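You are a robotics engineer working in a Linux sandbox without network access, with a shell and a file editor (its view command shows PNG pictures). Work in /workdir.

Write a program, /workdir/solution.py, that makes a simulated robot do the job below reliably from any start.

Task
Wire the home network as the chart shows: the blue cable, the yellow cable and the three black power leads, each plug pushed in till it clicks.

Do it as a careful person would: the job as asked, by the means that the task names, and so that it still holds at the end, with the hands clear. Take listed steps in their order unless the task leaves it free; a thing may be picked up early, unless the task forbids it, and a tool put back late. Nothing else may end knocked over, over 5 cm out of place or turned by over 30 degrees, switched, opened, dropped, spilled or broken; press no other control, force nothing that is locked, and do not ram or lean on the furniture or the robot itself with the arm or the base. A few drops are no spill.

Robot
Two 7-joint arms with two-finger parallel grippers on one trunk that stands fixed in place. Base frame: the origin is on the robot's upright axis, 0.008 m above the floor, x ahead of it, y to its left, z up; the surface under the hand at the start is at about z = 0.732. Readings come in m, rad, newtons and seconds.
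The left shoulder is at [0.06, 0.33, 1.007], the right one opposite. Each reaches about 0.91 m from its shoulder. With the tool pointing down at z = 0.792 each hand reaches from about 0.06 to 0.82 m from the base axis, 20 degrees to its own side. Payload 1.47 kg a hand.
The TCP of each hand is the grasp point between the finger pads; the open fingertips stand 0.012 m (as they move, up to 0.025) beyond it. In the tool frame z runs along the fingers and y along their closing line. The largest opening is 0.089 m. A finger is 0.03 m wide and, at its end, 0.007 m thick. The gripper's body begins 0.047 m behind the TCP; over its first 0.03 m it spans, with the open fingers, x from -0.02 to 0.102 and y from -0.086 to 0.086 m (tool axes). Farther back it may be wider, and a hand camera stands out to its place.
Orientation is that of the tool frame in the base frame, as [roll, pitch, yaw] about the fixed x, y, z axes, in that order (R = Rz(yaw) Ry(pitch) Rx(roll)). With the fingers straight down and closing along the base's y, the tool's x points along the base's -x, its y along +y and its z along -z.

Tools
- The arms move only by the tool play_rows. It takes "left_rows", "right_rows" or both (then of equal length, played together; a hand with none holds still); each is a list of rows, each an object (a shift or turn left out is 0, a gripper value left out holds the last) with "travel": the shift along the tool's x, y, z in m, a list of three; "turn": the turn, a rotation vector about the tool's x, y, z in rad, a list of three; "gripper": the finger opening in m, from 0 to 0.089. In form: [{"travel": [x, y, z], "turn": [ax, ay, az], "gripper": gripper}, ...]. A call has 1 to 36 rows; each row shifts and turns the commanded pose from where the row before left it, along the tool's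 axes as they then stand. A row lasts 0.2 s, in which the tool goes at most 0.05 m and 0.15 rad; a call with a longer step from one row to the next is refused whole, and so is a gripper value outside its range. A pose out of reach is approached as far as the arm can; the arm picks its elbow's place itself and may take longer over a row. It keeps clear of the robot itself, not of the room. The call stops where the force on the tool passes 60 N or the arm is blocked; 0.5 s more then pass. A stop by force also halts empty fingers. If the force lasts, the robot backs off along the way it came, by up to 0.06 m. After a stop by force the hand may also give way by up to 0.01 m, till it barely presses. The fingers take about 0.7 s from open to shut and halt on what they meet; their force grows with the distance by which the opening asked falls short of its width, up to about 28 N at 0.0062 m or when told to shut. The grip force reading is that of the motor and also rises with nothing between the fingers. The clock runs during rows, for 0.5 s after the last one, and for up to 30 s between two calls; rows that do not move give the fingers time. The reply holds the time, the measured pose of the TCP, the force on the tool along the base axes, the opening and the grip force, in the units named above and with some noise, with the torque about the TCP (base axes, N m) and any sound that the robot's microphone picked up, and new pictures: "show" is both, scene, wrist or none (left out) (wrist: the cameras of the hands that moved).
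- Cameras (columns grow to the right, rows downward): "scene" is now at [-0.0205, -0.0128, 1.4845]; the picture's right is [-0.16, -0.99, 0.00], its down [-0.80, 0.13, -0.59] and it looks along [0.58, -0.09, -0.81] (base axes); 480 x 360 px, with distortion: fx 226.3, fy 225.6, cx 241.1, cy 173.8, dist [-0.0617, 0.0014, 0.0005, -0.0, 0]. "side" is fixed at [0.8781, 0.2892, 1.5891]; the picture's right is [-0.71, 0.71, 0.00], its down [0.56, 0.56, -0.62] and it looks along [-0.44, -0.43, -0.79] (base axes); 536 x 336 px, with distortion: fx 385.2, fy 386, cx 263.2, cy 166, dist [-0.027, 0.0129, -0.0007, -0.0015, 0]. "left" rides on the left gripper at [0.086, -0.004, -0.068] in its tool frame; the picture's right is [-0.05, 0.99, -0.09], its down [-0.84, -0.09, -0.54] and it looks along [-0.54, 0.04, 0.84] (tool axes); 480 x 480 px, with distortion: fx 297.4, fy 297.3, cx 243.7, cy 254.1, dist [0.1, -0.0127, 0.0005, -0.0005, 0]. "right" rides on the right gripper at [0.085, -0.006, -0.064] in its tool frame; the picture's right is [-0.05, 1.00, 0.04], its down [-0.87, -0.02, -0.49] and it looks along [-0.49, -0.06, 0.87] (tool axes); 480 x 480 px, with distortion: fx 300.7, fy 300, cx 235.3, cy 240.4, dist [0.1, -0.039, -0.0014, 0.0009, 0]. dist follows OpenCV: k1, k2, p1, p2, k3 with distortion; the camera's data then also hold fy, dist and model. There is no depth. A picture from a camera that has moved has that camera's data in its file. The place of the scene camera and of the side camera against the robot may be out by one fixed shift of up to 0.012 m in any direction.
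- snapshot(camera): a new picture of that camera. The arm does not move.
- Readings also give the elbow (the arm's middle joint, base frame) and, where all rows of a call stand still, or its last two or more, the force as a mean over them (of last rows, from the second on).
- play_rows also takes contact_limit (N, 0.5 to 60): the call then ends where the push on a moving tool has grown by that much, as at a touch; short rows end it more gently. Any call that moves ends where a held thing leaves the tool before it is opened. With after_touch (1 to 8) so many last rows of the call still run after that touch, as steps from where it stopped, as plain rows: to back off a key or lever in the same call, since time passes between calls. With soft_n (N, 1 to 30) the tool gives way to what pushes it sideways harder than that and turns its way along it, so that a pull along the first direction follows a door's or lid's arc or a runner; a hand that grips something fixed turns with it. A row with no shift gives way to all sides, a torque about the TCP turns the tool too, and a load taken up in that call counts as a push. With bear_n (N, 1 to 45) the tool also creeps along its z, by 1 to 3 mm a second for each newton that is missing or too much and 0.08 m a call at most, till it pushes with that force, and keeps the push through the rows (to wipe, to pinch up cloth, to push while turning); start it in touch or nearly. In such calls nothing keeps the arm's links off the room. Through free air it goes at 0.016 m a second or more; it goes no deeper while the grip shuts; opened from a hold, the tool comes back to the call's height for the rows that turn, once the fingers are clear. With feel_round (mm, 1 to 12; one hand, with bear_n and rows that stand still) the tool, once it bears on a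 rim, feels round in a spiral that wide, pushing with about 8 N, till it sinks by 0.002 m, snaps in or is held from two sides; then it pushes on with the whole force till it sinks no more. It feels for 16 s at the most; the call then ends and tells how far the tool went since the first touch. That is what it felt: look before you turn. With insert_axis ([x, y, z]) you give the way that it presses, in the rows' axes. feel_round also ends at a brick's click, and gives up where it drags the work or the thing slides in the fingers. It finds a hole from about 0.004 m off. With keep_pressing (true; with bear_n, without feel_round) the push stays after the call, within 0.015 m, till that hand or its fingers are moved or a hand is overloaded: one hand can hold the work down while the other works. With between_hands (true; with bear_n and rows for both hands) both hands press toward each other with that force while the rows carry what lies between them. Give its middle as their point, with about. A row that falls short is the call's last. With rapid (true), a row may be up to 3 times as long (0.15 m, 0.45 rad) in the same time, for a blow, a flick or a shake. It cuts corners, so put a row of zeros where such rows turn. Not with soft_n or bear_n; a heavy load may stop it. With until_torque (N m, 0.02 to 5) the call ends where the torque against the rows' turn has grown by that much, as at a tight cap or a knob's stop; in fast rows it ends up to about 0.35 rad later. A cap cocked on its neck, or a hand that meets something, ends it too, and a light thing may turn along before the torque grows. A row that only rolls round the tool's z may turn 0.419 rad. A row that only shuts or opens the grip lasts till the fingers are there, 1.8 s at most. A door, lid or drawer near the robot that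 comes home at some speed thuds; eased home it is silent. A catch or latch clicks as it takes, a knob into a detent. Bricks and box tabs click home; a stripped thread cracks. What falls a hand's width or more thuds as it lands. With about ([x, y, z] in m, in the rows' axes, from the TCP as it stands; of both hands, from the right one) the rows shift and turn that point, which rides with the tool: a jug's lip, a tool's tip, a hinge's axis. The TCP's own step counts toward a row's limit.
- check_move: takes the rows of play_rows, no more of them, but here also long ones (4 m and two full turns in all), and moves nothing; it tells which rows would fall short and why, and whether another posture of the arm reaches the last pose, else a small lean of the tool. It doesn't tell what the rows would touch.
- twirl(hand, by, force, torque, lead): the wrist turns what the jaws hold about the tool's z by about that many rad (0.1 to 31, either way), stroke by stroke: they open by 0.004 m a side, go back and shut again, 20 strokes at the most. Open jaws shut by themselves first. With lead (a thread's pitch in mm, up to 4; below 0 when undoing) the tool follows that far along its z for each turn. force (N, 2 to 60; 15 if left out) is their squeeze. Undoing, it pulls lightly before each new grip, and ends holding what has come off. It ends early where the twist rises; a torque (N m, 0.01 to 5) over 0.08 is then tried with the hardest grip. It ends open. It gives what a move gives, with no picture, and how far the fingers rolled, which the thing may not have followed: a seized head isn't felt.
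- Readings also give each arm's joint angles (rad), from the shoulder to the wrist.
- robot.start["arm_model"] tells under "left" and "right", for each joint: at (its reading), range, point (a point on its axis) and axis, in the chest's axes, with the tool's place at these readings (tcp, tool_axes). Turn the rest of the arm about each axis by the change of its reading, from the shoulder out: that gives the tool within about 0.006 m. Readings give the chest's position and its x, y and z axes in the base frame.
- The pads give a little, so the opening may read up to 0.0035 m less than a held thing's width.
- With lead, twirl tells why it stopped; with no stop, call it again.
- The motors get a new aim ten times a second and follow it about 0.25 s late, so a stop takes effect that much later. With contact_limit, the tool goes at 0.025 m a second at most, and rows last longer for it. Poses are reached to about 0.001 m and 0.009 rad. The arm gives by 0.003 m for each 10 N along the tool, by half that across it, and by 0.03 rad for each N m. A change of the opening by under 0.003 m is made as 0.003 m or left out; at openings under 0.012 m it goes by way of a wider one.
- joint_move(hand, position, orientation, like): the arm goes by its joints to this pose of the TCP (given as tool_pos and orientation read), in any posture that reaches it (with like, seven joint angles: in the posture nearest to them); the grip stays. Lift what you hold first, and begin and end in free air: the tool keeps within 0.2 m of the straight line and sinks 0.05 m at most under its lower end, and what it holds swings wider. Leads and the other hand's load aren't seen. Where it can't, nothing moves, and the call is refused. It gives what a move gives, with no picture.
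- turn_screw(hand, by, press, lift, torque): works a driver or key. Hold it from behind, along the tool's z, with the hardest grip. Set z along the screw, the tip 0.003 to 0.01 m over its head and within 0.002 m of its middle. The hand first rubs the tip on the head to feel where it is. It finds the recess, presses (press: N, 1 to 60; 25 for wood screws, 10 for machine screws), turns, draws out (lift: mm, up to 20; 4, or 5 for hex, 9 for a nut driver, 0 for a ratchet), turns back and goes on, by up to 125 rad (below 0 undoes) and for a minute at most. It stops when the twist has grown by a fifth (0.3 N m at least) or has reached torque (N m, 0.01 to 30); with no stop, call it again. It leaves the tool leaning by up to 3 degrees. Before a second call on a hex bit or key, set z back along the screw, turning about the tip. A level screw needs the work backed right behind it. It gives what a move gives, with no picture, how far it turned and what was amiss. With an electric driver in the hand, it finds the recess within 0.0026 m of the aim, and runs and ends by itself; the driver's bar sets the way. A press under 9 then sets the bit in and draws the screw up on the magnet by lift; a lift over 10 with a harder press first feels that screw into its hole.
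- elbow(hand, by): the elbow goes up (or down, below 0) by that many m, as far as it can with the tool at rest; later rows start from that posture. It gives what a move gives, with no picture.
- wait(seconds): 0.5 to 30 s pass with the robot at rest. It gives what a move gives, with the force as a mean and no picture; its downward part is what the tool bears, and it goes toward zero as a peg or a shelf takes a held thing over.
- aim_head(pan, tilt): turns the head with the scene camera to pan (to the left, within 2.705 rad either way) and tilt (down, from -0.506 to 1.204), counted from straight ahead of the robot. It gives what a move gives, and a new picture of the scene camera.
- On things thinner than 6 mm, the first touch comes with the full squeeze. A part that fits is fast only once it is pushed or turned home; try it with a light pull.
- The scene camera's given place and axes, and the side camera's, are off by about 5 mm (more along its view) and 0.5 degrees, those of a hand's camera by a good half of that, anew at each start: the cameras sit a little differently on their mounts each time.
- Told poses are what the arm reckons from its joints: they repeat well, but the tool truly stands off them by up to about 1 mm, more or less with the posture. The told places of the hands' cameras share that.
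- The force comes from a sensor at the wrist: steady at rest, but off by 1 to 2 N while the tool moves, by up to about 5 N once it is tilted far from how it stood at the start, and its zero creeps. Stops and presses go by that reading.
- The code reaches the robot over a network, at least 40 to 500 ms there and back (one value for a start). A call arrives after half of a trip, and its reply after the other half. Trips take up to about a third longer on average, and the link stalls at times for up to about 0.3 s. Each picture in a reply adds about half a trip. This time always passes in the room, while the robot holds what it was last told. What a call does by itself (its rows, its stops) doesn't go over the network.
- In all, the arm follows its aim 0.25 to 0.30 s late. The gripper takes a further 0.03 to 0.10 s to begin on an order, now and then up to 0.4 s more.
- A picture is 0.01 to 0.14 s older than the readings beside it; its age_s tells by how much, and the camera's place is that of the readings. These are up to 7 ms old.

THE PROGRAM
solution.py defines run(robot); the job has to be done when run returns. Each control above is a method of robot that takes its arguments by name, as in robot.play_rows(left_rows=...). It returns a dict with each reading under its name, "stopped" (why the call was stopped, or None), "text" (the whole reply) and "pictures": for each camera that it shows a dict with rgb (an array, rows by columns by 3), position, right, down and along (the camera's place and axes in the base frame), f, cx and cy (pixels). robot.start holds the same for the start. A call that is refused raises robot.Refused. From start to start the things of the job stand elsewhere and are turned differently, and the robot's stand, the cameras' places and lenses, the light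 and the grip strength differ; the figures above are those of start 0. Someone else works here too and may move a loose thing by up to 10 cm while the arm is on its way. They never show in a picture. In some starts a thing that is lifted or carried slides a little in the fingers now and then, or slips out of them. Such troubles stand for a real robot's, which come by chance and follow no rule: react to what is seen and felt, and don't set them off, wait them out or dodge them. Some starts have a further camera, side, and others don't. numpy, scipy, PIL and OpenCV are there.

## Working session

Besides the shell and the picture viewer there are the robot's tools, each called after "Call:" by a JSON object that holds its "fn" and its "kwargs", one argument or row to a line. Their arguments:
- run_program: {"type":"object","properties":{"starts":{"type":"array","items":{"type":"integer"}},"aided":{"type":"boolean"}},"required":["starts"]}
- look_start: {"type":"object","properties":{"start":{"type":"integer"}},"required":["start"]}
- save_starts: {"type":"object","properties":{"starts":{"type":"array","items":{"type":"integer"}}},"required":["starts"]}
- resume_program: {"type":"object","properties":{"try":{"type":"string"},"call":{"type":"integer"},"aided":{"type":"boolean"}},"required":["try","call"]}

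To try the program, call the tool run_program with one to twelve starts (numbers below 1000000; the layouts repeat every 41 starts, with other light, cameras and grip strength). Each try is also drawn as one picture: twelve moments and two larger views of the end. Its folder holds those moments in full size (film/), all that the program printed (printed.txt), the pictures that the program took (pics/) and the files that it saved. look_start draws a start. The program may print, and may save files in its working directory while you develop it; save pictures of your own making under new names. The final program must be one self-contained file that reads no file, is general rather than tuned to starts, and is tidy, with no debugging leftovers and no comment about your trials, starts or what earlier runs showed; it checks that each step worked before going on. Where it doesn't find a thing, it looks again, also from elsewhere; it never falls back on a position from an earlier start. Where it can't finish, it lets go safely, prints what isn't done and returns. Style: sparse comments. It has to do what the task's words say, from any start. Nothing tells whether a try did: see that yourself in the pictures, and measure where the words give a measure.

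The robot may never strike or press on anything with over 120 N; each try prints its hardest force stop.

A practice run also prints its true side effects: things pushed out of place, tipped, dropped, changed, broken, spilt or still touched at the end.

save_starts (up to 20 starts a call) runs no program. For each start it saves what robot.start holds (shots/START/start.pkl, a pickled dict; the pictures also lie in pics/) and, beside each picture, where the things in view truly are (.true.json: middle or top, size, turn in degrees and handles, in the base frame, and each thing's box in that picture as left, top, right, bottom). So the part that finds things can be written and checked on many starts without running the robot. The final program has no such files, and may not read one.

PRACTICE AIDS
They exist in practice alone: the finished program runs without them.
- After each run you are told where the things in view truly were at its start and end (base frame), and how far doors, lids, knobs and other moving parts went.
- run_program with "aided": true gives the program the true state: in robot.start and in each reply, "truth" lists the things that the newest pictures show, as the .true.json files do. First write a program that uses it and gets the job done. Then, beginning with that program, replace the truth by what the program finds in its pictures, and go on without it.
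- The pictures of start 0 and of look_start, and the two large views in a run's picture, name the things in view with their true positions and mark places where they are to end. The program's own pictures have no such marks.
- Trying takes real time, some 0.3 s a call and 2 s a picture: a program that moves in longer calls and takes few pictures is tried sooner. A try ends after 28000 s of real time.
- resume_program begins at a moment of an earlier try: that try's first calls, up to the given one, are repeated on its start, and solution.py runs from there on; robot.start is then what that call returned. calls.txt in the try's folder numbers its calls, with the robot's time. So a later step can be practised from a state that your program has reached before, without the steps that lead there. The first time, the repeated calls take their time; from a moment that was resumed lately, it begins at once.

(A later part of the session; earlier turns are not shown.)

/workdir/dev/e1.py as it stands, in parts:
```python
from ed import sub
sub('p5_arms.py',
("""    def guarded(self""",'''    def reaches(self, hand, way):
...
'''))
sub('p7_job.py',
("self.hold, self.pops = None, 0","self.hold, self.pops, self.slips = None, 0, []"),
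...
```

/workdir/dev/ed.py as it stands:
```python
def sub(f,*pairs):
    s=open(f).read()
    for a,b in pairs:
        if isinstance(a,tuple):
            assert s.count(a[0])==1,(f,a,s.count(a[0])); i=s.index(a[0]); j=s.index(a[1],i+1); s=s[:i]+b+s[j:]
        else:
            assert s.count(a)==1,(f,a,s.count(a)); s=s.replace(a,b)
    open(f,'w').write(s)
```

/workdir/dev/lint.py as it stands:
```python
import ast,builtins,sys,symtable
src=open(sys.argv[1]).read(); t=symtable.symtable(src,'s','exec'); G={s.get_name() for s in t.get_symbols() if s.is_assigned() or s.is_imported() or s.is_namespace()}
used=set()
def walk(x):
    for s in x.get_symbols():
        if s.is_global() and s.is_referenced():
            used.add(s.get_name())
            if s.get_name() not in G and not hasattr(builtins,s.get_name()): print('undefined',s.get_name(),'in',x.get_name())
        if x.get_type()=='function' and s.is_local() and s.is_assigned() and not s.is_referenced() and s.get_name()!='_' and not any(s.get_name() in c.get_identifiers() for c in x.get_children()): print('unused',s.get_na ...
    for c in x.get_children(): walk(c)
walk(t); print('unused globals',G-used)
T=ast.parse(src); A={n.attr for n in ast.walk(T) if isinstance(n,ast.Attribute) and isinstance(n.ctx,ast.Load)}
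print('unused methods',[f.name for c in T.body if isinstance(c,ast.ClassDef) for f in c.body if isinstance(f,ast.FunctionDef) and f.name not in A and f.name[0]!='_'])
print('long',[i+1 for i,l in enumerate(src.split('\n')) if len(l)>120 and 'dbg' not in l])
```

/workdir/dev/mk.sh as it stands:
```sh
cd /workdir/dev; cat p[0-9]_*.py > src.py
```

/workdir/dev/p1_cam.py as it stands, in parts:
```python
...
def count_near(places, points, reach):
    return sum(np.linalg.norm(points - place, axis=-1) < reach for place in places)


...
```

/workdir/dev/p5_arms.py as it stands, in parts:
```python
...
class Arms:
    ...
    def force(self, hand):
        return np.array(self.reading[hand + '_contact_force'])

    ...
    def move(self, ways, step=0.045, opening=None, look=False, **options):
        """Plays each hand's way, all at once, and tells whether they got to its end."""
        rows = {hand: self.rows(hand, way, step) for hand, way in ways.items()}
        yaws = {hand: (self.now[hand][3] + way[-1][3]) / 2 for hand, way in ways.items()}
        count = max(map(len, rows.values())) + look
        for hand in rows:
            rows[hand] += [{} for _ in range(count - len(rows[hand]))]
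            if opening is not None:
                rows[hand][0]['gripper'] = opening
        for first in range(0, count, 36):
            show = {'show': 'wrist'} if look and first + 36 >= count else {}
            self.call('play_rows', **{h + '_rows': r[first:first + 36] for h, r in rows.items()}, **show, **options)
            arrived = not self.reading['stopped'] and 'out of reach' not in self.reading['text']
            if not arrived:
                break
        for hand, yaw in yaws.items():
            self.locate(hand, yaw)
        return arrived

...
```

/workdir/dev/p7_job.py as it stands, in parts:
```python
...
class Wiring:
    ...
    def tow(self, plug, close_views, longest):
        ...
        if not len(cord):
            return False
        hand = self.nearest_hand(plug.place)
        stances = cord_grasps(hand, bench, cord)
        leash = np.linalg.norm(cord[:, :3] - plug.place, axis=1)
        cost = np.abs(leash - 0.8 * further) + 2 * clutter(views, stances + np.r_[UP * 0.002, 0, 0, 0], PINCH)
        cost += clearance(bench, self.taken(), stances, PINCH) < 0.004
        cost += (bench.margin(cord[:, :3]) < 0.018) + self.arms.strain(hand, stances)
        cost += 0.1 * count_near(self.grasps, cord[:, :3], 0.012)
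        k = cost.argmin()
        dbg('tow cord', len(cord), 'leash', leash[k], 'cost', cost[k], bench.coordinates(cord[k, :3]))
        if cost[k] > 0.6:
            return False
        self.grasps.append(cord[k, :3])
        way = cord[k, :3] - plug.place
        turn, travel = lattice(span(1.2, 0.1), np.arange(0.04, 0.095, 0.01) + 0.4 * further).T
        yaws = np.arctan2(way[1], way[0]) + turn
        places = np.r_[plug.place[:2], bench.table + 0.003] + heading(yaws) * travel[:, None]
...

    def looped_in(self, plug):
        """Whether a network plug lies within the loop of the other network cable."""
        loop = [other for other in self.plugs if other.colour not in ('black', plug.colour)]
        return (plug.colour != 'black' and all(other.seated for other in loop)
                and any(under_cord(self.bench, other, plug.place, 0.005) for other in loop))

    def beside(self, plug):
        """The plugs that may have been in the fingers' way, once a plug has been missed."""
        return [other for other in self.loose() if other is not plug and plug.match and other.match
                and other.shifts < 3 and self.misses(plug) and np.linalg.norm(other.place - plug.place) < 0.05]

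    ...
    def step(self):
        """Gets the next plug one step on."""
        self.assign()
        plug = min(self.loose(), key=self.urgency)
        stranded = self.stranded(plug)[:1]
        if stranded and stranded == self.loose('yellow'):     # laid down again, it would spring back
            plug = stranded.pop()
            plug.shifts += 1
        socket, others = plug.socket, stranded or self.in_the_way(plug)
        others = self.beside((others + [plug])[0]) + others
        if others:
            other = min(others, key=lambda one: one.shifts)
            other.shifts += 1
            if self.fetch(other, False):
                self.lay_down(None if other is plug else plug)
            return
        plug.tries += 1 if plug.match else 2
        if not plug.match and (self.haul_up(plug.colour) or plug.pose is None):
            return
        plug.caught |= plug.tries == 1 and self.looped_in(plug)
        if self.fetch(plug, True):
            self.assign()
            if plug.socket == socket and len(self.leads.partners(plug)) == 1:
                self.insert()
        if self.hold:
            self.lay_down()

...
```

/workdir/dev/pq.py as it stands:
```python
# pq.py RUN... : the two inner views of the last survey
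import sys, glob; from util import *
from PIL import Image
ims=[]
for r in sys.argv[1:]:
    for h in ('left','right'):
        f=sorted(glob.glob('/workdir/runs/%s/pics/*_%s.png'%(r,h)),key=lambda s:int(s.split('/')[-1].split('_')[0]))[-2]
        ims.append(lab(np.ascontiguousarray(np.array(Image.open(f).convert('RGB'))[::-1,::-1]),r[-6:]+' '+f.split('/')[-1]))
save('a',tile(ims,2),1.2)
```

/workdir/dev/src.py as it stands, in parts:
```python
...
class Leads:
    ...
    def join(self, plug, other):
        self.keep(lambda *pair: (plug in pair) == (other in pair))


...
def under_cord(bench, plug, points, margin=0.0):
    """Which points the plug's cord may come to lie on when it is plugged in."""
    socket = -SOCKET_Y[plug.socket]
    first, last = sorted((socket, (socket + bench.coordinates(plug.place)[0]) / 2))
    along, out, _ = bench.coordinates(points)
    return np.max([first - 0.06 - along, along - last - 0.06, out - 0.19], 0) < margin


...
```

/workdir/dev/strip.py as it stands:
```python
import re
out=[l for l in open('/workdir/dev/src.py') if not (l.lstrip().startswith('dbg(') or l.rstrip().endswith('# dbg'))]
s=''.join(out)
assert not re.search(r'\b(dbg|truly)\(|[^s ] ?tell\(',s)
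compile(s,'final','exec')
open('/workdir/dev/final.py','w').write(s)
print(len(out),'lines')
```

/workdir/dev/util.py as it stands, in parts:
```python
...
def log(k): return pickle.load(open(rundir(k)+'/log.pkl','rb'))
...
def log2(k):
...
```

```bash
cd /workdir/dev; grep -E '\] pinch [0-9.]+ 0.0[34]' ../runs/0[234]*/dbg.txt | cut -c1-70; cat > /tmp/e.py <<'E'
from ed import sub
sub('p7_job.py',
(("    def looped_in(self, plug):","    def beside("),'''    def in_loop(self, plug, points):
        """Which points, for a network plug, lie within the loop of the other network cable."""
        loop = [other for other in self.plugs if other.colour not in ('black', plug.colour)]
        return (plug.colour != 'black' and all(other.seated for other in loop)
                and np.any([under_cord(self.bench, other, points, 0.005) for other in loop], 0))

'''),
("self.looped_in(plug)","self.in_loop(plug, plug.place)"),
("        cost += 0.1 * count_near(self.grasps, cord[:, :3], 0.012)\n","        cost += 0.1 * count_near(self.grasps, cord[:, :3], 0.012) + 0.2 * self.in_loop(plug, cord[:, :3])\n"))
sub('p5_arms.py',
('''        """Plays each hand's way, all at once, and tells whether they got to its end."""
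''','''        """Plays each hand's way, all at once, and tells whether they got to its end. A snared hand goes gently."""
        if max(np.linalg.norm(self.force(hand)) for hand in ways) > 4:
            options.setdefault('contact_limit', 30)
'''))
E
PYTHONPATH=.:$PYTHONPATH python3 /tmp/e.py; grep -n "arms.move\|self.move" p*.py | cut -c1-170; python3 - <<'E'
from util import *
import collections
C=collections.Counter();N=0
for d in sorted(glob.glob('/workdir/runs/040_*')):
    if '1434' in d or not os.path.exists(d+'/log.pks'): continue
    L=log2(d);N+=1
    for a,b in zip(L,L[1:]):
        tag,name,r,k=b
        if name=='play_rows' and not({'contact_limit','bear_n'}&set(k)) and not tag.endswith('grip'):
            if max(np.linalg.norm(a[2][h+'_contact_force']) for h in('left','right') if h+'_rows' in k)>4: C['/'.join(tag.split('/')[-2:]),len([h for h in k if h.endswith('_rows')])]+=1
print(N,C)
E
```

```text
../runs/022_start129/dbg.txt:[c218 t533 r732] pinch 0.0 0.0391 [0.4 0.
../runs/022_start129/dbg.txt:[c236 t569 r762] pinch 0.0 0.0384 [0.4 0.
../runs/022_start129/dbg.txt:[c418 t1069 r1376] pinch 0.0 0.0378 [0.2 
../runs/022_start129/dbg.txt:[c436 t1103 r1402] pinch 0.0 0.039 [0.1 0
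../runs/022_start129/dbg.txt:[c454 t1138 r1429] pinch 0.0 0.0395 [0.3 
../runs/022_start129/dbg.txt:[c472 t1175 r1456] pinch 0.0 0.037 [0.3 0
p5_arms.py:135:        if turns[leg] < 1 or not self.move({hand: [*way[:leg], corners[leg:leg + 2].mean(0)]}):
p5_arms.py:150:        arrived = self.move({hand: way}, step, contact_limit=force)
p5_arms.py:155:        return self.move({hand: way[leg:]}, step, contact_limit=force)
p7_job.py:37:        if not self.arms.move({hand: self.over(hand, goal) for hand, goal in goals.items()}, opening=OPEN, look=True):
p7_job.py:57:        if ways and not self.arms.move(ways):
p7_job.py:62:                    self.arms.move({hand: [self.aside(hand)]})
p7_job.py:67:        arms.move({hand: [backed(arms.now[hand], 0.035)]}, step=0.02)
p7_job.py:90:            self.arms.move({hand: [stance(np.array([x, SIDE[hand] * y - 0.03, z]), 0.0, tilt)] for hand in HANDS},
p7_job.py:149:            self.arms.move({hand: self.over(hand, moved(down, UP * 0.025))}, opening=0.015)
p7_job.py:335:        if not arms.move({hand: way}, 0.03, grasp.width + PLAY, look=True):
p7_job.py:527:        if arms.move({hand: self.over(hand, backed(pinch, 0.04))}, 0.03, PINCH):
p7_job.py:530:            arms.move({hand: [backed(arms.now[hand], 0.0003)]})
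p7_job.py:624:        self.arms.move({hand: [moved(self.arms.now[hand], self.bench.out * (self.depth() + out))]}, step=0.003)
11 Counter({('drag/withdraw', 1): 1})
```

```bash
cd /workdir/dev; cat > /tmp/e.py <<'E'
from ed import sub
sub('p5_arms.py',("            options.setdefault('contact_limit', 30)\n","            step = min(step, 0.005)\n"),("A snared hand goes gently","A snared hand goes slowly"))
E
PYTHONPATH=.:$PYTHONPATH python3 /tmp/e.py; sh mk.sh; python3 strip.py; python3 lint.py final.py | grep -v "^unused [a-z_]* in"; cp final.py ../solution.py; cp final.py final_041.py; mkdir -p bak041; cp p[0-9]_*.py bak041/; diff final_031.py final.py; cd ..; python3 -c "import solution"; awk 'length>120' solution.py | head; wc -l solution.py
```

```text
1753 lines
unused globals {'run'}
unused methods []
long []
611c611
<             if plugs[i].end == plugs[j].end and own[i, j] + own[j, i] - own[i, i] - own[j, j] < 0.06]
---
>             if plugs[i].end == plugs[j].end and own[i, j] + own[j, i] - own[i, i] - own[j, j] < 0.12]
769c769,771
<         """Plays each hand's way, all at once, and tells whether they got to its end."""
---
>         """Plays each hand's way, all at once, and tells whether they got to its end. A snared hand goes slowly."""
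>         if max(np.linalg.norm(self.force(hand)) for hand in ways) > 4:
>             step = min(step, 0.005)
854,855c856,857
< PRESSES = ((9, (0.1, -0.08)), (17,), (22,), (26,),
<            (12, (0.2, -0.17, 0.1)), (24,), (31,),
---
> PRESSES = ((9, (0.1, -0.08)), (17,), (22,),
>            (8, (0.2, -0.17, 0.1)), (23,), (26,), (31,),
940a943,950
> def nestled(views, plug):
>     """Whether another cable's thick cord lies against a plug's sides, so that the fingers would take it along."""
>     side = plug.kind.half[1] + np.array([0.002, 0.004, 0.006])
>     points = placed(lattice(span(0.018, 0.002) - 0.004, np.r_[side, -side], [-0.003, 0.004, 0.011]), plug.pose[None])
>     shown = [np.fmin.reduce(seen(views, colour, points), 0) for colour in {'yellow', 'blue'} - {plug.colour}]
>     return np.nan_to_num(shown).max(0).reshape(-1, 3).max(1).mean() > 0.16
> 
> 
966c976
<     pressed_flat = plug.place[2] - plug.steep * plug.kind.half[0] * abs(plug.axis[2])
---
>     pressed_flat = plug.place[2] - plug.kind.half[0] * abs(plug.axis[2])
1316c1326,1327
<         awkward = not grasp or grasp.clutter > 0.13 or self.bench.margin(plug.place) < 0
---
>         awkward = (not grasp or grasp.clutter > 0.13 or self.bench.margin(plug.place) < 0
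>                    or not grasp.endwise and nestled(views, plug))
1337c1348
<         if match < 0.4 * plug.match or np.linalg.norm(pose[:3] - plug.place) > 0.004:
---
>         if match < 0.4 * plug.match or np.linalg.norm(pose[:3] - plug.place) > 0.004 + 0.003 * grasp.endwise:
1353a1365
>             plug.rolls = 0
1472c1484
<         plug.caught = False
---
>         plug.caught, plug.rolls = False, 0
1482c1494
<         cost += 0.1 * count_near(self.grasps, cord[:, :3], 0.012)
---
>         cost += 0.1 * count_near(self.grasps, cord[:, :3], 0.012) + 0.2 * self.in_loop(plug, cord[:, :3])
1604a1617,1626
>     def way_back(self):
>         """Where a plug goes if it doesn't go in: to where it lay, unless its cord may shove the far end overboard."""
>         hold, bench, side = self.hold, self.bench, SIDE[self.hold.plug.end]
>         far = self.leads.partners(hold.plug)[0]
>         if far.colour == 'black' or far.seated or far.match and bench.margin(far.place) > 0.1:
>             return moved(hold.grasp.stance, UP * 0.04)
>         may_turn = hold.hand == hold.plug.end and abs(hold.turn) < 1
>         return hold.at(self.sockets[hold.plug.socket] + 0.1 * (bench.out - side * bench.along),
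>                        bench.yaw + side * may_turn)
> 
1617c1639
<             self.carry(moved(hold.grasp.stance, UP * 0.04))
---
>             self.carry(self.way_back())
1655,1656c1677,1678
<     def looped_in(self, plug):
<         """Whether a network plug lies within the loop of the other network cable."""
---
>     def in_loop(self, plug, points):
>         """Which points, for a network plug, lie within the loop of the other network cable."""
1659c1681
<                 and any(under_cord(self.bench, other, plug.place, 0.005) for other in loop))
---
>                 and np.any([under_cord(self.bench, other, points, 0.005) for other in loop], 0))
1692c1714
<         plug.caught |= plug.tries == 1 and self.looped_in(plug)
---
>         plug.caught |= plug.tries == 1 and self.in_loop(plug, plug.place)
1753 solution.py
```

Call:
{"fn": "run_program", "kwargs": {
  "starts": [3002,3003,3004,3005,3006,3007,3008,3009,3010,3011,3012,3013]
}}

```text
start 3002: the program ran to its end; ended at 840 s after 366 calls; force stops 0; side effects: none; picture: runs/041_start3002/film.png
truly, at the start (base frame, m): blue network cable middle [0.372, 0.093, 0.752]; blue network plug middle [0.384, 0.395, 0.754], turned -1.0 degrees; blue network plug middle [0.345, -0.207, 0.754], turned 174.0 degrees; yellow network cable middle [0.384, 0.056, 0.754]; yellow network plug middle [0.353, 0.277, 0.755], turned 10.0 degrees; yellow network plug middle [0.404, -0.166, 0.754], turned -178.0 degrees; black power lead middle [0.499, 0.021, 0.752]; black power plug middle [0.412, 0.245, 0.754], turned -15.0 degrees; black power plug middle [0.546, -0.214, 0.754], turned 162.0 degrees; black power lead middle [0.509, 0.206, 0.752]; black power plug middle [0.523, 0.464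, 0.754], turned 13.0 degrees; black power plug middle [0.532, -0.06, 0.754], turned 176.0 degrees; black power lead middle [0.538, 0.09, 0.75]; black power plug middle [0.47, 0.351, 0.754], turned 50.0 degrees; black power plug middle [0.593, -0.183, 0.754], turned -173.0 degrees
truly, at the end (base frame, m): blue network cable middle [0.448, -0.012, 0.767]; blue network plug middle [0.559, 0.181, 0.792], turned -86.0 degrees; blue network plug middle [0.586, -0.195, 0.792], turned -86.0 degrees; yellow network cable middle [0.434, 0.3, 0.772]; yellow network plug middle [0.546, 0.36, 0.792], turned -86.0 degrees; yellow network plug middle [0.552, 0.269, 0.792], turned -86.0 degrees; black power lead middle [0.486, -0.038, 0.77]; black power plug middle [0.574, -0.054, 0.792], turned -87.0 degrees; black power plug middle [0.581, -0.149, 0.792], turned 21.0 degrees; black power lead middle [0.459, 0.208, 0.76]; black power plug middle [0.539, 0.419, 0.791], turned -86.0 degrees; black power plug middle [0.567, 0.041, 0.792], turned -85.0 degrees; black power lead middle [0.472, 0.044, 0.767]; black power plug middle [0.561, 0.135, 0.792], turned -86.0 degrees; black power plug middle [0.571, -0.006, 0.792], turned -53.0 degrees

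start 3003: the program ran to its end; ended at 902 s after 363 calls; force stops 0; side effects: none; picture: runs/041_start3003/film.png
truly, at the start (base frame, m): blue network cable middle [0.398, -0.129, 0.735]; blue network plug middle [0.425, 0.169, 0.738], turned -2.0 degrees; blue network plug middle [0.421, -0.416, 0.738], turned -150.0 degrees; yellow network cable middle [0.479, 0.042, 0.736]; yellow network plug middle [0.449, 0.263, 0.738], turned -1.0 degrees; yellow network plug middle [0.537, -0.172, 0.738], turned -168.0 degrees; black power lead middle [0.506, -0.021, 0.734]; black power plug middle [0.587, 0.237, 0.738], turned 14.0 degrees; black power plug middle [0.417, -0.268, 0.738], turned -158.0 degrees; black power lead middle [0.666, -0.136, 0.735]; black power plug middle [0.647, 0.128, 0.738], turned 24.0 degrees; black power plug middle [0.609, -0.394, 0.738], turned 144.0 degrees; black power lead middle [0.617, -0.127, 0.734]; black power plug middle [0.689, 0.145, 0.738], turned -11.0 degrees; black power plug middle [0.532, -0.395, 0.738], turned 159.0 degrees
truly, at the end (base frame, m): blue network cable middle [0.559, -0.147, 0.752]; blue network plug middle [0.684, 0.042, 0.776], turned -90.0 degrees; blue network plug middle [0.685, -0.335, 0.776], turned -90.0 degrees; yellow network cable middle [0.568, 0.168, 0.755]; yellow network plug middle [0.684, 0.221, 0.776], turned -90.0 degrees; yellow network plug middle [0.684, 0.13, 0.776], turned -90.0 degrees; black power lead middle [0.577, 0.085, 0.752]; black power plug middle [0.682, 0.281, 0.776], turned -90.0 degrees; black power lead middle [0.542, -0.091, 0.746]; black power plug middle [0.682, -0.004, 0.776], turned -90.0 degrees; black power plug middle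 [0.682, -0.146, 0.776], turned -90.0 degrees; black power lead middle [0.601, -0.166, 0.756]; black power plug middle [0.682, -0.193, 0.776], turned -91.0 degrees; black power plug middle [0.683, -0.289, 0.776], turned -88.0 degrees

start 3004: the program ran to its end; ended at 979 s after 345 calls; force stops 0; side effects: none; picture: runs/041_start3004/film.png
truly, at the start (base frame, m): blue network cable middle [0.422, 0.08, 0.747]; blue network plug middle [0.45, 0.376, 0.751], turned 10.0 degrees; blue network plug middle [0.357, -0.21, 0.751], turned -168.0 degrees; yellow network cable middle [0.449, -0.063, 0.747]; yellow network plug middle [0.492, 0.154, 0.751], turned -16.0 degrees; yellow network plug middle [0.457, -0.282, 0.751], turned -170.0 degrees; black power lead middle [0.504, -0.076, 0.746]; black power plug middle [0.535, 0.203, 0.75], turned -6.0 degrees; black power plug middle [0.474, -0.356, 0.75], turned 174.0 degrees; black power lead middle [0.6, 0.072, 0.747]; black power plug middle [0.682, 0.315, 0.75], turned 1.0 degrees; black power plug middle [0.51, -0.177, 0.75], turned 175.0 degrees; black power lead middle [0.619, -0.052, 0.747]; black power plug middle [0.614, 0.205, 0.75], turned -41.0 degrees; black power plug middle [0.529, -0.274, 0.75], turned 110.0 degrees
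truly, at the end (base frame, m): blue network cable middle [0.534, -0.102, 0.764]; blue network plug middle [0.679, 0.066, 0.788], turned -94.0 degrees; blue network plug middle [0.642, -0.309, 0.788], turned -96.0 degrees; yellow network cable middle [0.575, 0.204, 0.768]; yellow network plug middle [0.696, 0.244, 0.788], turned -96.0 degrees; yellow network plug middle [0.687, 0.154, 0.788], turned -96.0 degrees; black power lead middle [0.524, -0.166, 0.761]; black power plug middle [0.654, -0.168, 0.788], turned -96.0 degrees; black power plug middle [0.645, -0.263, 0.787], turned -16.0 degrees; black power lead middle [0.612, 0.118, 0.76]; black power plug middle [0.7, 0.304, 0.788], turned -96.0 degrees; black power plug middle [0.663, -0.073, 0.788], turned -95.0 degrees; black power lead middle [0.612, -0.052, 0.763]; black power plug middle [0.672, 0.021, 0.788], turned -96.0 degrees; black power plug middle [0.659, -0.121, 0.788], turned -95.0 degrees

start 3005: the program ran to its end; ended at 985 s after 410 calls; force stops 0; side effects: none; picture: runs/041_start3005/film.png
truly, at the start (base frame, m): blue network cable middle [0.287, -0.101, 0.75]; blue network plug middle [0.275, 0.195, 0.753], turned -20.0 degrees; blue network plug middle [0.396, -0.354, 0.753], turned -120.0 degrees; yellow network cable middle [0.385, -0.038, 0.75]; yellow network plug middle [0.35, 0.171, 0.753], turned 16.0 degrees; yellow network plug middle [0.312, -0.231, 0.753], turned 138.0 degrees; black power lead middle [0.44, -0.099, 0.75]; black power plug middle [0.409, 0.127, 0.753], turned -3.0 degrees; black power plug middle [0.433, -0.355, 0.753], turned -171.0 degrees; black power lead middle [0.461, 0.103, 0.749]; black power plug middle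 [0.361, 0.366, 0.753], turned 21.0 degrees; black power plug middle [0.577, -0.153, 0.753], turned -149.0 degrees; black power lead middle [0.507, 0.009, 0.749]; black power plug middle [0.42, 0.274, 0.753], turned 18.0 degrees; black power plug middle [0.586, -0.257, 0.753], turned -154.0 degrees
truly, at the end (base frame, m): blue network cable middle [0.449, -0.13, 0.765]; blue network plug middle [0.551, 0.077, 0.791], turned -84.0 degrees; blue network plug middle [0.593, -0.298, 0.79], turned -84.0 degrees; yellow network cable middle [0.422, 0.193, 0.77]; yellow network plug middle [0.531, 0.254, 0.791], turned -84.0 degrees; yellow network plug middle [0.541, 0.164, 0.791], turned -84.0 degrees; black power lead middle [0.468, -0.154, 0.768]; black power plug middle [0.575, -0.158, 0.79], turned -84.0 degrees; black power plug middle [0.586, -0.253, 0.79], turned -84.0 degrees; black power lead middle [0.433, 0.113, 0.763]; black power plug middle [0.522, 0.314, 0.79], turned -84.0 degrees; black power plug middle [0.564, -0.063, 0.79], turned -84.0 degrees; black power lead middle [0.504, -0.039, 0.761]; black power plug middle [0.554, 0.031, 0.79], turned -84.0 degrees; black power plug middle [0.57, -0.11, 0.791], turned -84.0 degrees

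start 3006: the program ran to its end; ended at 1075 s after 383 calls; force stops 0; side effects: none; picture: runs/041_start3006/film.png
truly, at the start (base frame, m): blue network cable middle [0.308, -0.017, 0.743]; blue network plug middle [0.356, 0.281, 0.747], turned -7.0 degrees; blue network plug middle [0.253, -0.315, 0.747], turned 163.0 degrees; yellow network cable middle [0.333, -0.123, 0.744]; yellow network plug middle [0.34, 0.1, 0.747], turned -4.0 degrees; yellow network plug middle [0.339, -0.346, 0.747], turned -175.0 degrees; black power lead middle [0.363, -0.204, 0.743]; black power plug middle [0.368, 0.062, 0.746], turned 5.0 degrees; black power plug middle [0.346, -0.471, 0.746], turned -169.0 degrees; black power lead middle [0.456, -0.044, 0.744]; black power plug middle [0.559, 0.199, 0.746], turned -27.0 degrees; black power plug middle [0.496, -0.3, 0.746], turned -145.0 degrees; black power lead middle [0.45, -0.094, 0.743]; black power plug middle [0.444, 0.17, 0.746], turned -26.0 degrees; black power plug middle [0.425, -0.354, 0.746], turned -157.0 degrees
truly, at the end (base frame, m): blue network cable middle [0.393, -0.198, 0.76]; blue network plug middle [0.536, -0.027, 0.784], turned -96.0 degrees; blue network plug middle [0.498, -0.402, 0.784], turned -96.0 degrees; yellow network cable middle [0.434, 0.111, 0.764]; yellow network plug middle [0.554, 0.151, 0.784], turned -96.0 degrees; yellow network plug middle [0.545, 0.06, 0.784], turned -95.0 degrees; black power lead middle [0.424, -0.243, 0.763]; black power plug middle [0.51, -0.261, 0.785], turned -96.0 degrees; black power plug middle [0.5, -0.356, 0.785], turned 8.0 degrees; black power lead middle [0.447, 0.01, 0.757]; black power plug middle [0.559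, 0.211, 0.784], turned -96.0 degrees; black power plug middle [0.52, -0.166, 0.784], turned -96.0 degrees; black power lead middle [0.466, -0.104, 0.758]; black power plug middle [0.53, -0.072, 0.784], turned -96.0 degrees; black power plug middle [0.515, -0.214, 0.784], turned -124.0 degrees

start 3007: the program ran to its end; ended at 1027 s after 418 calls; force stops 0; side effects: none; picture: runs/041_start3007/film.png
truly, at the start (base frame, m): blue network cable middle [0.342, -0.058, 0.74]; blue network plug middle [0.367, 0.245, 0.743], turned -2.0 degrees; blue network plug middle [0.339, -0.359, 0.743], turned 176.0 degrees; yellow network cable middle [0.451, 0.058, 0.741]; yellow network plug middle [0.507, 0.269, 0.743], turned -3.0 degrees; yellow network plug middle [0.352, -0.14, 0.744], turned 153.0 degrees; black power lead middle [0.417, -0.006, 0.739]; black power plug middle [0.397, 0.259, 0.743], turned 24.0 degrees; black power plug middle [0.404, -0.276, 0.743], turned 153.0 degrees; black power lead middle [0.524, -0.075, 0.739]; black power plug middle [0.571, 0.192, 0.743], turned -26.0 degrees; black power plug middle [0.552, -0.345, 0.743], turned 179.0 degrees; black power lead middle [0.478, -0.138, 0.74]; black power plug middle [0.572, 0.118, 0.743], turned -6.0 degrees; black power plug middle [0.436, -0.408, 0.743], turned 158.0 degrees
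truly, at the end (base frame, m): blue network cable middle [0.435, -0.17, 0.756]; blue network plug middle [0.574, 0.012, 0.781], turned -94.0 degrees; blue network plug middle [0.545, -0.364, 0.781], turned -95.0 degrees; yellow network cable middle [0.468, 0.147, 0.76]; yellow network plug middle [0.588, 0.19, 0.781], turned -95.0 degrees; yellow network plug middle [0.581, 0.1, 0.781], turned -94.0 degrees; black power lead middle [0.482, 0.044, 0.751]; black power plug middle [0.591, 0.25, 0.781], turned -94.0 degrees; black power plug middle [0.562, -0.127, 0.78], turned -95.0 degrees; black power lead middle [0.476, -0.065, 0.753]; black power plug middle [0.569, -0.033, 0.781], turned -95.0 degrees; black power plug middle [0.558, -0.175, 0.781], turned -94.0 degrees; black power lead middle [0.471, -0.188, 0.759]; black power plug middle [0.554, -0.223, 0.781], turned -95.0 degrees; black power plug middle [0.547, -0.318, 0.781], turned -94.0 degrees

start 3008: the program ran to its end; ended at 875 s after 369 calls; force stops 0; side effects: none; picture: runs/041_start3008/film.png
truly, at the start (base frame, m): blue network cable middle [0.419, 0.08, 0.749]; blue network plug middle [0.498, 0.343, 0.751], turned -48.0 degrees; blue network plug middle [0.439, -0.217, 0.75], turned 179.0 degrees; yellow network cable middle [0.418, 0.148, 0.747]; yellow network plug middle [0.317, 0.315, 0.75], turned 62.0 degrees; yellow network plug middle [0.389, -0.06, 0.75], turned 150.0 degrees; black power lead middle [0.563, -0.137, 0.746]; black power plug middle [0.54, 0.137, 0.75], turned -2.0 degrees; black power plug middle [0.541, -0.401, 0.75], turned 147.0 degrees; black power lead middle [0.534, 0.103, 0.746]; black power plug middle [0.564, 0.383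, 0.75], turned -6.0 degrees; black power plug middle [0.502, -0.176, 0.75], turned 174.0 degrees; black power lead middle [0.49, -0.022, 0.746]; black power plug middle [0.469, 0.249, 0.75], turned -18.0 degrees; black power plug middle [0.512, -0.291, 0.75], turned -160.0 degrees
truly, at the end (base frame, m): blue network cable middle [0.491, -0.094, 0.761]; blue network plug middle [0.595, 0.094, 0.788], turned -85.0 degrees; blue network plug middle [0.629, -0.281, 0.788], turned -86.0 degrees; yellow network cable middle [0.497, 0.167, 0.775]; yellow network plug middle [0.579, 0.272, 0.788], turned -85.0 degrees; yellow network plug middle [0.587, 0.181, 0.788], turned -84.0 degrees; black power lead middle [0.562, -0.125, 0.765]; black power plug middle [0.614, -0.141, 0.788], turned -85.0 degrees; black power plug middle [0.623, -0.236, 0.788], turned 95.0 degrees; black power lead middle [0.483, 0.125, 0.76]; black power plug middle [0.572, 0.332, 0.788], turned -129.0 degrees; black power plug middle [0.606, -0.046, 0.788], turned -85.0 degrees; black power lead middle [0.482, -0.028, 0.764]; black power plug middle [0.597, 0.048, 0.788], turned -85.0 degrees; black power plug middle [0.61, -0.093, 0.788], turned -69.0 degrees

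start 3009: the program ran to its end; ended at 1445 s after 611 calls; force stops 0; side effects: none; picture: runs/041_start3009/film.png
truly, at the start (base frame, m): blue network cable middle [0.316, 0.103, 0.746]; blue network plug middle [0.337, 0.396, 0.747], turned -19.0 degrees; blue network plug middle [0.351, -0.184, 0.747], turned 149.0 degrees; yellow network cable middle [0.34, 0.115, 0.745]; yellow network plug middle [0.404, 0.322, 0.747], turned -34.0 degrees; yellow network plug middle [0.346, -0.104, 0.747], turned -174.0 degrees; black power lead middle [0.337, 0.038, 0.743]; black power plug middle [0.281, 0.314, 0.746], turned 9.0 degrees; black power plug middle [0.394, -0.237, 0.746], turned -168.0 degrees; black power lead middle [0.494, 0.024, 0.743]; black power plug middle [0.405, 0.282, 0.746], turned 25.0 degrees; black power plug middle [0.54, -0.241, 0.746], turned 175.0 degrees; black power lead middle [0.485, 0.065, 0.743]; black power plug middle [0.469, 0.299, 0.746], turned 45.0 degrees; black power plug middle [0.466, -0.182, 0.746], turned -164.0 degrees; wiring chart middle [0.82, 0.005, 0.877], turned -88.0 degrees
truly, at the end (base frame, m): blue network cable middle [0.419, -0.076, 0.758]; blue network plug middle [0.542, 0.118, 0.784], turned -89.0 degrees; blue network plug middle [0.547, -0.258, 0.784], turned -91.0 degrees; yellow network cable middle [0.435, 0.216, 0.763]; yellow network plug middle [0.54, 0.297, 0.784], turned -88.0 degrees; yellow network plug middle [0.541, 0.205, 0.784], turned -87.0 degrees; black power lead middle [0.433, 0.036, 0.757]; black power plug middle [0.541, 0.073, 0.784], turned -91.0 degrees; black power plug middle [0.543, -0.07, 0.784], turned -89.0 degrees; black power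 lead middle [0.48, -0.088, 0.765]; black power plug middle [0.543, -0.118, 0.784], turned -90.0 degrees; black power plug middle [0.544, -0.213, 0.784], turned -90.0 degrees; black power lead middle [0.47, 0.131, 0.754]; black power plug middle [0.538, 0.356, 0.784], turned -87.0 degrees; black power plug middle [0.541, -0.022, 0.784], turned -89.0 degrees

start 3010: the program ran to its end; ended at 930 s after 365 calls; force stops 0; side effects: none; picture: runs/041_start3010/film.png
truly, at the start (base frame, m): blue network cable middle [0.465, 0.021, 0.737]; blue network plug middle [0.492, 0.323, 0.74], turned -5.0 degrees; blue network plug middle [0.438, -0.281, 0.74], turned 175.0 degrees; yellow network cable middle [0.394, 0.134, 0.737]; yellow network plug middle [0.439, 0.339, 0.74], turned -1.0 degrees; yellow network plug middle [0.412, -0.066, 0.74], turned -148.0 degrees; black power lead middle [0.501, -0.083, 0.736]; black power plug middle [0.493, 0.189, 0.74], turned -6.0 degrees; black power plug middle [0.425, -0.329, 0.74], turned 129.0 degrees; black power lead middle [0.551, 0.013, 0.736]; black power plug middle [0.582, 0.27, 0.74], turned -32.0 degrees; black power plug middle [0.534, -0.245, 0.74], turned 159.0 degrees; black power lead middle [0.573, 0.023, 0.736]; black power plug middle [0.618, 0.255, 0.74], turned -25.0 degrees; black power plug middle [0.56, -0.235, 0.74], turned 166.0 degrees
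truly, at the end (base frame, m): blue network cable middle [0.525, -0.129, 0.752]; blue network plug middle [0.67, 0.045, 0.777], turned -96.0 degrees; blue network plug middle [0.63, -0.33, 0.777], turned -97.0 degrees; yellow network cable middle [0.568, 0.182, 0.756]; yellow network plug middle [0.689, 0.223, 0.778], turned -97.0 degrees; yellow network plug middle [0.679, 0.132, 0.777], turned -96.0 degrees; black power lead middle [0.534, -0.164, 0.751]; black power plug middle [0.643, -0.189, 0.778], turned -97.0 degrees; black power plug middle [0.633, -0.284, 0.778], turned -128.0 degrees; black power lead middle [0.543, -0.004, 0.749]; black power plug middle [0.663, -0.001, 0.778], turned -97.0 degrees; black power plug middle [0.648, -0.142, 0.778], turned -96.0 degrees; black power lead middle [0.575, 0.104, 0.749]; black power plug middle [0.694, 0.283, 0.778], turned -96.0 degrees; black power plug middle [0.653, -0.094, 0.778], turned -96.0 degrees

start 3011: the program ran to its end; ended at 785 s after 358 calls; force stops 0; side effects: none; picture: runs/041_start3011/film.png
truly, at the start (base frame, m): blue network cable middle [0.253, -0.097, 0.743]; blue network plug middle [0.317, 0.174, 0.748], turned -36.0 degrees; blue network plug middle [0.274, -0.392, 0.748], turned 173.0 degrees; yellow network cable middle [0.434, -0.053, 0.744]; yellow network plug middle [0.414, 0.155, 0.748], turned 35.0 degrees; yellow network plug middle [0.337, -0.238, 0.748], turned 120.0 degrees; black power lead middle [0.432, -0.174, 0.744]; black power plug middle [0.513, 0.088, 0.747], turned -11.0 degrees; black power plug middle [0.434, -0.415, 0.747], turned -134.0 degrees; black power lead middle [0.507, -0.021, 0.744]; black power plug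 middle [0.573, 0.252, 0.747], turned -7.0 degrees; black power plug middle [0.467, -0.29, 0.747], turned -152.0 degrees; black power lead middle [0.492, 0.029, 0.744]; black power plug middle [0.499, 0.302, 0.747], turned 9.0 degrees; black power plug middle [0.471, -0.231, 0.747], turned 141.0 degrees
truly, at the end (base frame, m): blue network cable middle [0.409, -0.129, 0.76]; blue network plug middle [0.554, 0.046, 0.785], turned -94.0 degrees; blue network plug middle [0.517, -0.329, 0.785], turned -96.0 degrees; yellow network cable middle [0.455, 0.183, 0.764]; yellow network plug middle [0.575, 0.224, 0.785], turned -96.0 degrees; yellow network plug middle [0.566, 0.133, 0.785], turned -96.0 degrees; black power lead middle [0.43, -0.179, 0.758]; black power plug middle [0.53, -0.188, 0.786], turned -96.0 degrees; black power plug middle [0.52, -0.283, 0.785], turned -96.0 degrees; black power lead middle [0.456, -0.034, 0.756]; black power plug middle [0.55, 0.0, 0.785], turned -96.0 degrees; black power plug middle [0.535, -0.141, 0.785], turned 84.0 degrees; black power lead middle [0.474, 0.084, 0.756]; black power plug middle [0.58, 0.284, 0.785], turned -96.0 degrees; black power plug middle [0.54, -0.093, 0.785], turned -95.0 degrees

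start 3012: the program ran to its end; ended at 792 s after 352 calls; force stops 0; side effects: none; picture: runs/041_start3012/film.png
truly, at the start (base frame, m): blue network cable middle [0.233, -0.201, 0.735]; blue network plug middle [0.262, 0.101, 0.739], turned 0.0 degrees; blue network plug middle [0.224, -0.501, 0.739], turned -166.0 degrees; yellow network cable middle [0.386, 0.049, 0.736]; yellow network plug middle [0.379, 0.268, 0.739], turned -11.0 degrees; yellow network plug middle [0.356, -0.17, 0.739], turned 162.0 degrees; black power lead middle [0.407, -0.2, 0.736]; black power plug middle [0.476, 0.053, 0.739], turned -28.0 degrees; black power plug middle [0.366, -0.464, 0.738], turned -175.0 degrees; black power lead middle [0.452, 0.003, 0.734]; black power plug middle [0.432, 0.284, 0.738], turned 4.0 degrees; black power plug middle [0.47, -0.278, 0.738], turned -176.0 degrees; black power lead middle [0.379, -0.136, 0.735]; black power plug middle [0.314, 0.125, 0.738], turned 40.0 degrees; black power plug middle [0.44, -0.392, 0.738], turned -138.0 degrees
truly, at the end (base frame, m): blue network cable middle [0.382, -0.191, 0.751]; blue network plug middle [0.512, -0.008, 0.776], turned -91.0 degrees; blue network plug middle [0.507, -0.385, 0.776], turned -92.0 degrees; yellow network cable middle [0.417, 0.093, 0.752]; yellow network plug middle [0.514, 0.171, 0.776], turned -91.0 degrees; yellow network plug middle [0.513, 0.079, 0.776], turned -90.0 degrees; black power lead middle [0.384, -0.24, 0.75]; black power plug middle [0.507, -0.244, 0.776], turned -92.0 degrees; black power plug middle [0.506, -0.34, 0.776], turned -9.0 degrees; black power lead middle [0.4, 0.044, 0.749]; black power plug middle [0.514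, 0.23, 0.776], turned -90.0 degrees; black power plug middle [0.508, -0.148, 0.776], turned -91.0 degrees; black power lead middle [0.416, -0.073, 0.752]; black power plug middle [0.51, -0.054, 0.776], turned -91.0 degrees; black power plug middle [0.508, -0.197, 0.776], turned -91.0 degrees

start 3013: the program ran to its end; ended at 1061 s after 485 calls; force stops 0; side effects: none; picture: runs/041_start3013/film.png
truly, at the start (base frame, m): blue network cable middle [0.358, 0.069, 0.742]; blue network plug middle [0.373, 0.369, 0.746], turned 4.0 degrees; blue network plug middle [0.272, -0.216, 0.746], turned 151.0 degrees; yellow network cable middle [0.493, 0.155, 0.742]; yellow network plug middle [0.516, 0.371, 0.746], turned 1.0 degrees; yellow network plug middle [0.428, -0.054, 0.746], turned 154.0 degrees; black power lead middle [0.38, -0.062, 0.741]; black power plug middle [0.421, 0.206, 0.745], turned 10.0 degrees; black power plug middle [0.372, -0.323, 0.745], turned -159.0 degrees; black power lead middle [0.515, -0.016, 0.741]; black power plug middle [0.593, 0.218, 0.745], turned -43.0 degrees; black power plug middle [0.459, -0.248, 0.745], turned 151.0 degrees; black power lead middle [0.541, -0.141, 0.741]; black power plug middle [0.587, 0.111, 0.745], turned -46.0 degrees; black power plug middle [0.524, -0.416, 0.745], turned 162.0 degrees
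truly, at the end (base frame, m): blue network cable middle [0.452, -0.09, 0.757]; blue network plug middle [0.594, 0.084, 0.783], turned -95.0 degrees; blue network plug middle [0.56, -0.291, 0.783], turned -96.0 degrees; yellow network cable middle [0.493, 0.207, 0.761]; yellow network plug middle [0.61, 0.263, 0.783], turned -96.0 degrees; yellow network plug middle [0.602, 0.171, 0.783], turned -94.0 degrees; black power lead middle [0.476, 0.032, 0.76]; black power plug middle [0.588, 0.039, 0.783], turned -96.0 degrees; black power plug middle [0.576, -0.103, 0.783], turned -95.0 degrees; black power lead middle [0.512, 0.115, 0.764]; black power plug middle [0.613, 0.322, 0.783], turned -93.0 degrees; black power plug middle [0.58, -0.055, 0.783], turned -95.0 degrees; black power lead middle [0.504, -0.107, 0.758]; black power plug middle [0.572, -0.15, 0.783], turned -96.0 degrees; black power plug middle [0.563, -0.245, 0.783], turned -95.0 degrees
```

```bash
cd /workdir/dev; python3 pq.py 041_start3003
```

```text
(no output)
```

View /workdir/v/a.png

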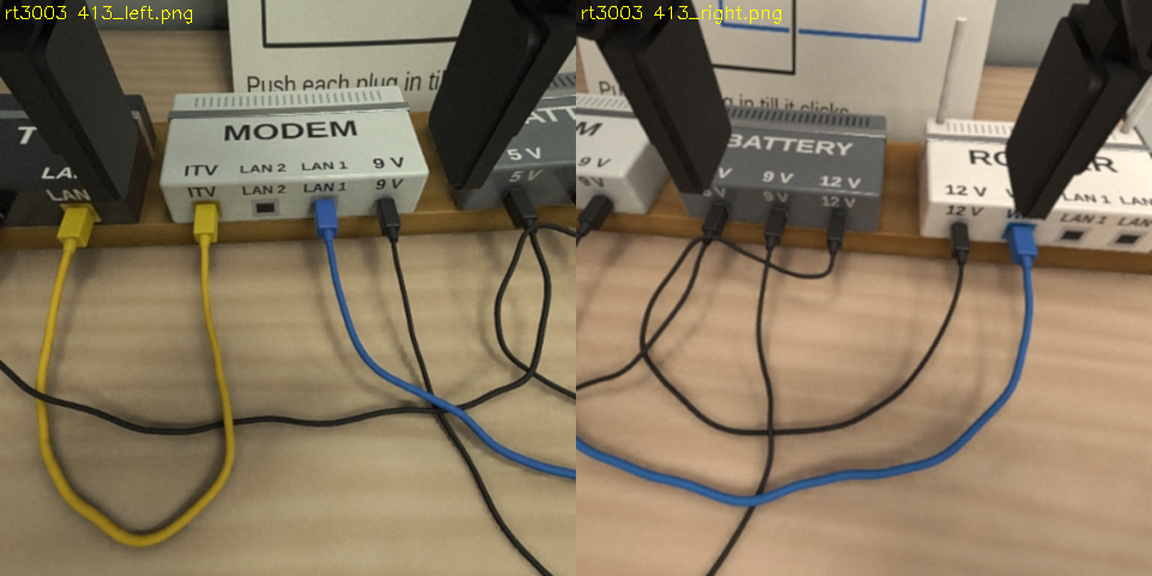

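```bash
cd /workdir; ls -l --time-style=full-iso runs/041_start30{02,08,13}/{solution.py,printed.txt} dev/final_041.py | awk '{print $6,$7,$9}'; cmp solution.py dev/final_041.py && echo same; grep -n -i -E "dbg|open\(|pickle|truth|start [0-9]|trial|layout" solution.py; cat runs/041_*/printed.txt; head -30 solution.py; for d in runs/041_*; do echo -n "$d "; grep -o -i -E "snap[^s]|\bpop\b|thud|held thing left" $d/calls.txt | sort | uniq -c | tr '\n' ' '; echo; done; head -5 runs/041_start3003/calls.txt
```

```text
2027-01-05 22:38:48.972217332 dev/final_041.py
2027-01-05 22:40:43.544950533 runs/041_start3002/printed.txt
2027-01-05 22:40:43.254480800 runs/041_start3002/solution.py
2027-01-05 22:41:33.073555761 runs/041_start3008/printed.txt
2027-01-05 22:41:32.771934919 runs/041_start3008/solution.py
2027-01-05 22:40:08.786705575 runs/041_start3013/printed.txt
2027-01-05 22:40:08.506037522 runs/041_start3013/solution.py
same
"""Wires the home network as its chart shows."""
import itertools
from contextlib import suppress
from dataclasses import dataclass

import cv2
import numpy as np
from scipy import ndimage
from scipy.optimize import least_squares, linear_sum_assignment
from scipy.spatial.transform import Rotation

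HANDS = ('left', 'right')
SIDE = {'left': 1, 'right': -1}
OTHER = {'left': 'right', 'right': 'left'}
UP = np.array([0.0, 0.0, 1.0])
FINGERS_DOWN = np.diag([-1.0, 1.0, -1.0])
OPEN = 0.089


class Stuck(Exception):
    """The job can't go on."""


# ---------------------------------------------------------------- geometry

def unit(v):
    return v / (np.linalg.norm(v, axis=-1, keepdims=True) + 1e-12)


def wrap(a):
runs/041_start3002 
runs/041_start3003 
runs/041_start3004 
runs/041_start3005 
runs/041_start3006 
runs/041_start3007 
runs/041_start3008 
runs/041_start3009 
runs/041_start3010 
runs/041_start3011 
runs/041_start3012 
runs/041_start3013 
1 4.6 s joint_move
2 8.9 s joint_move
3 10.4 s play_rows
4 14.8 s play_rows
5 17.0 s play_rows
```

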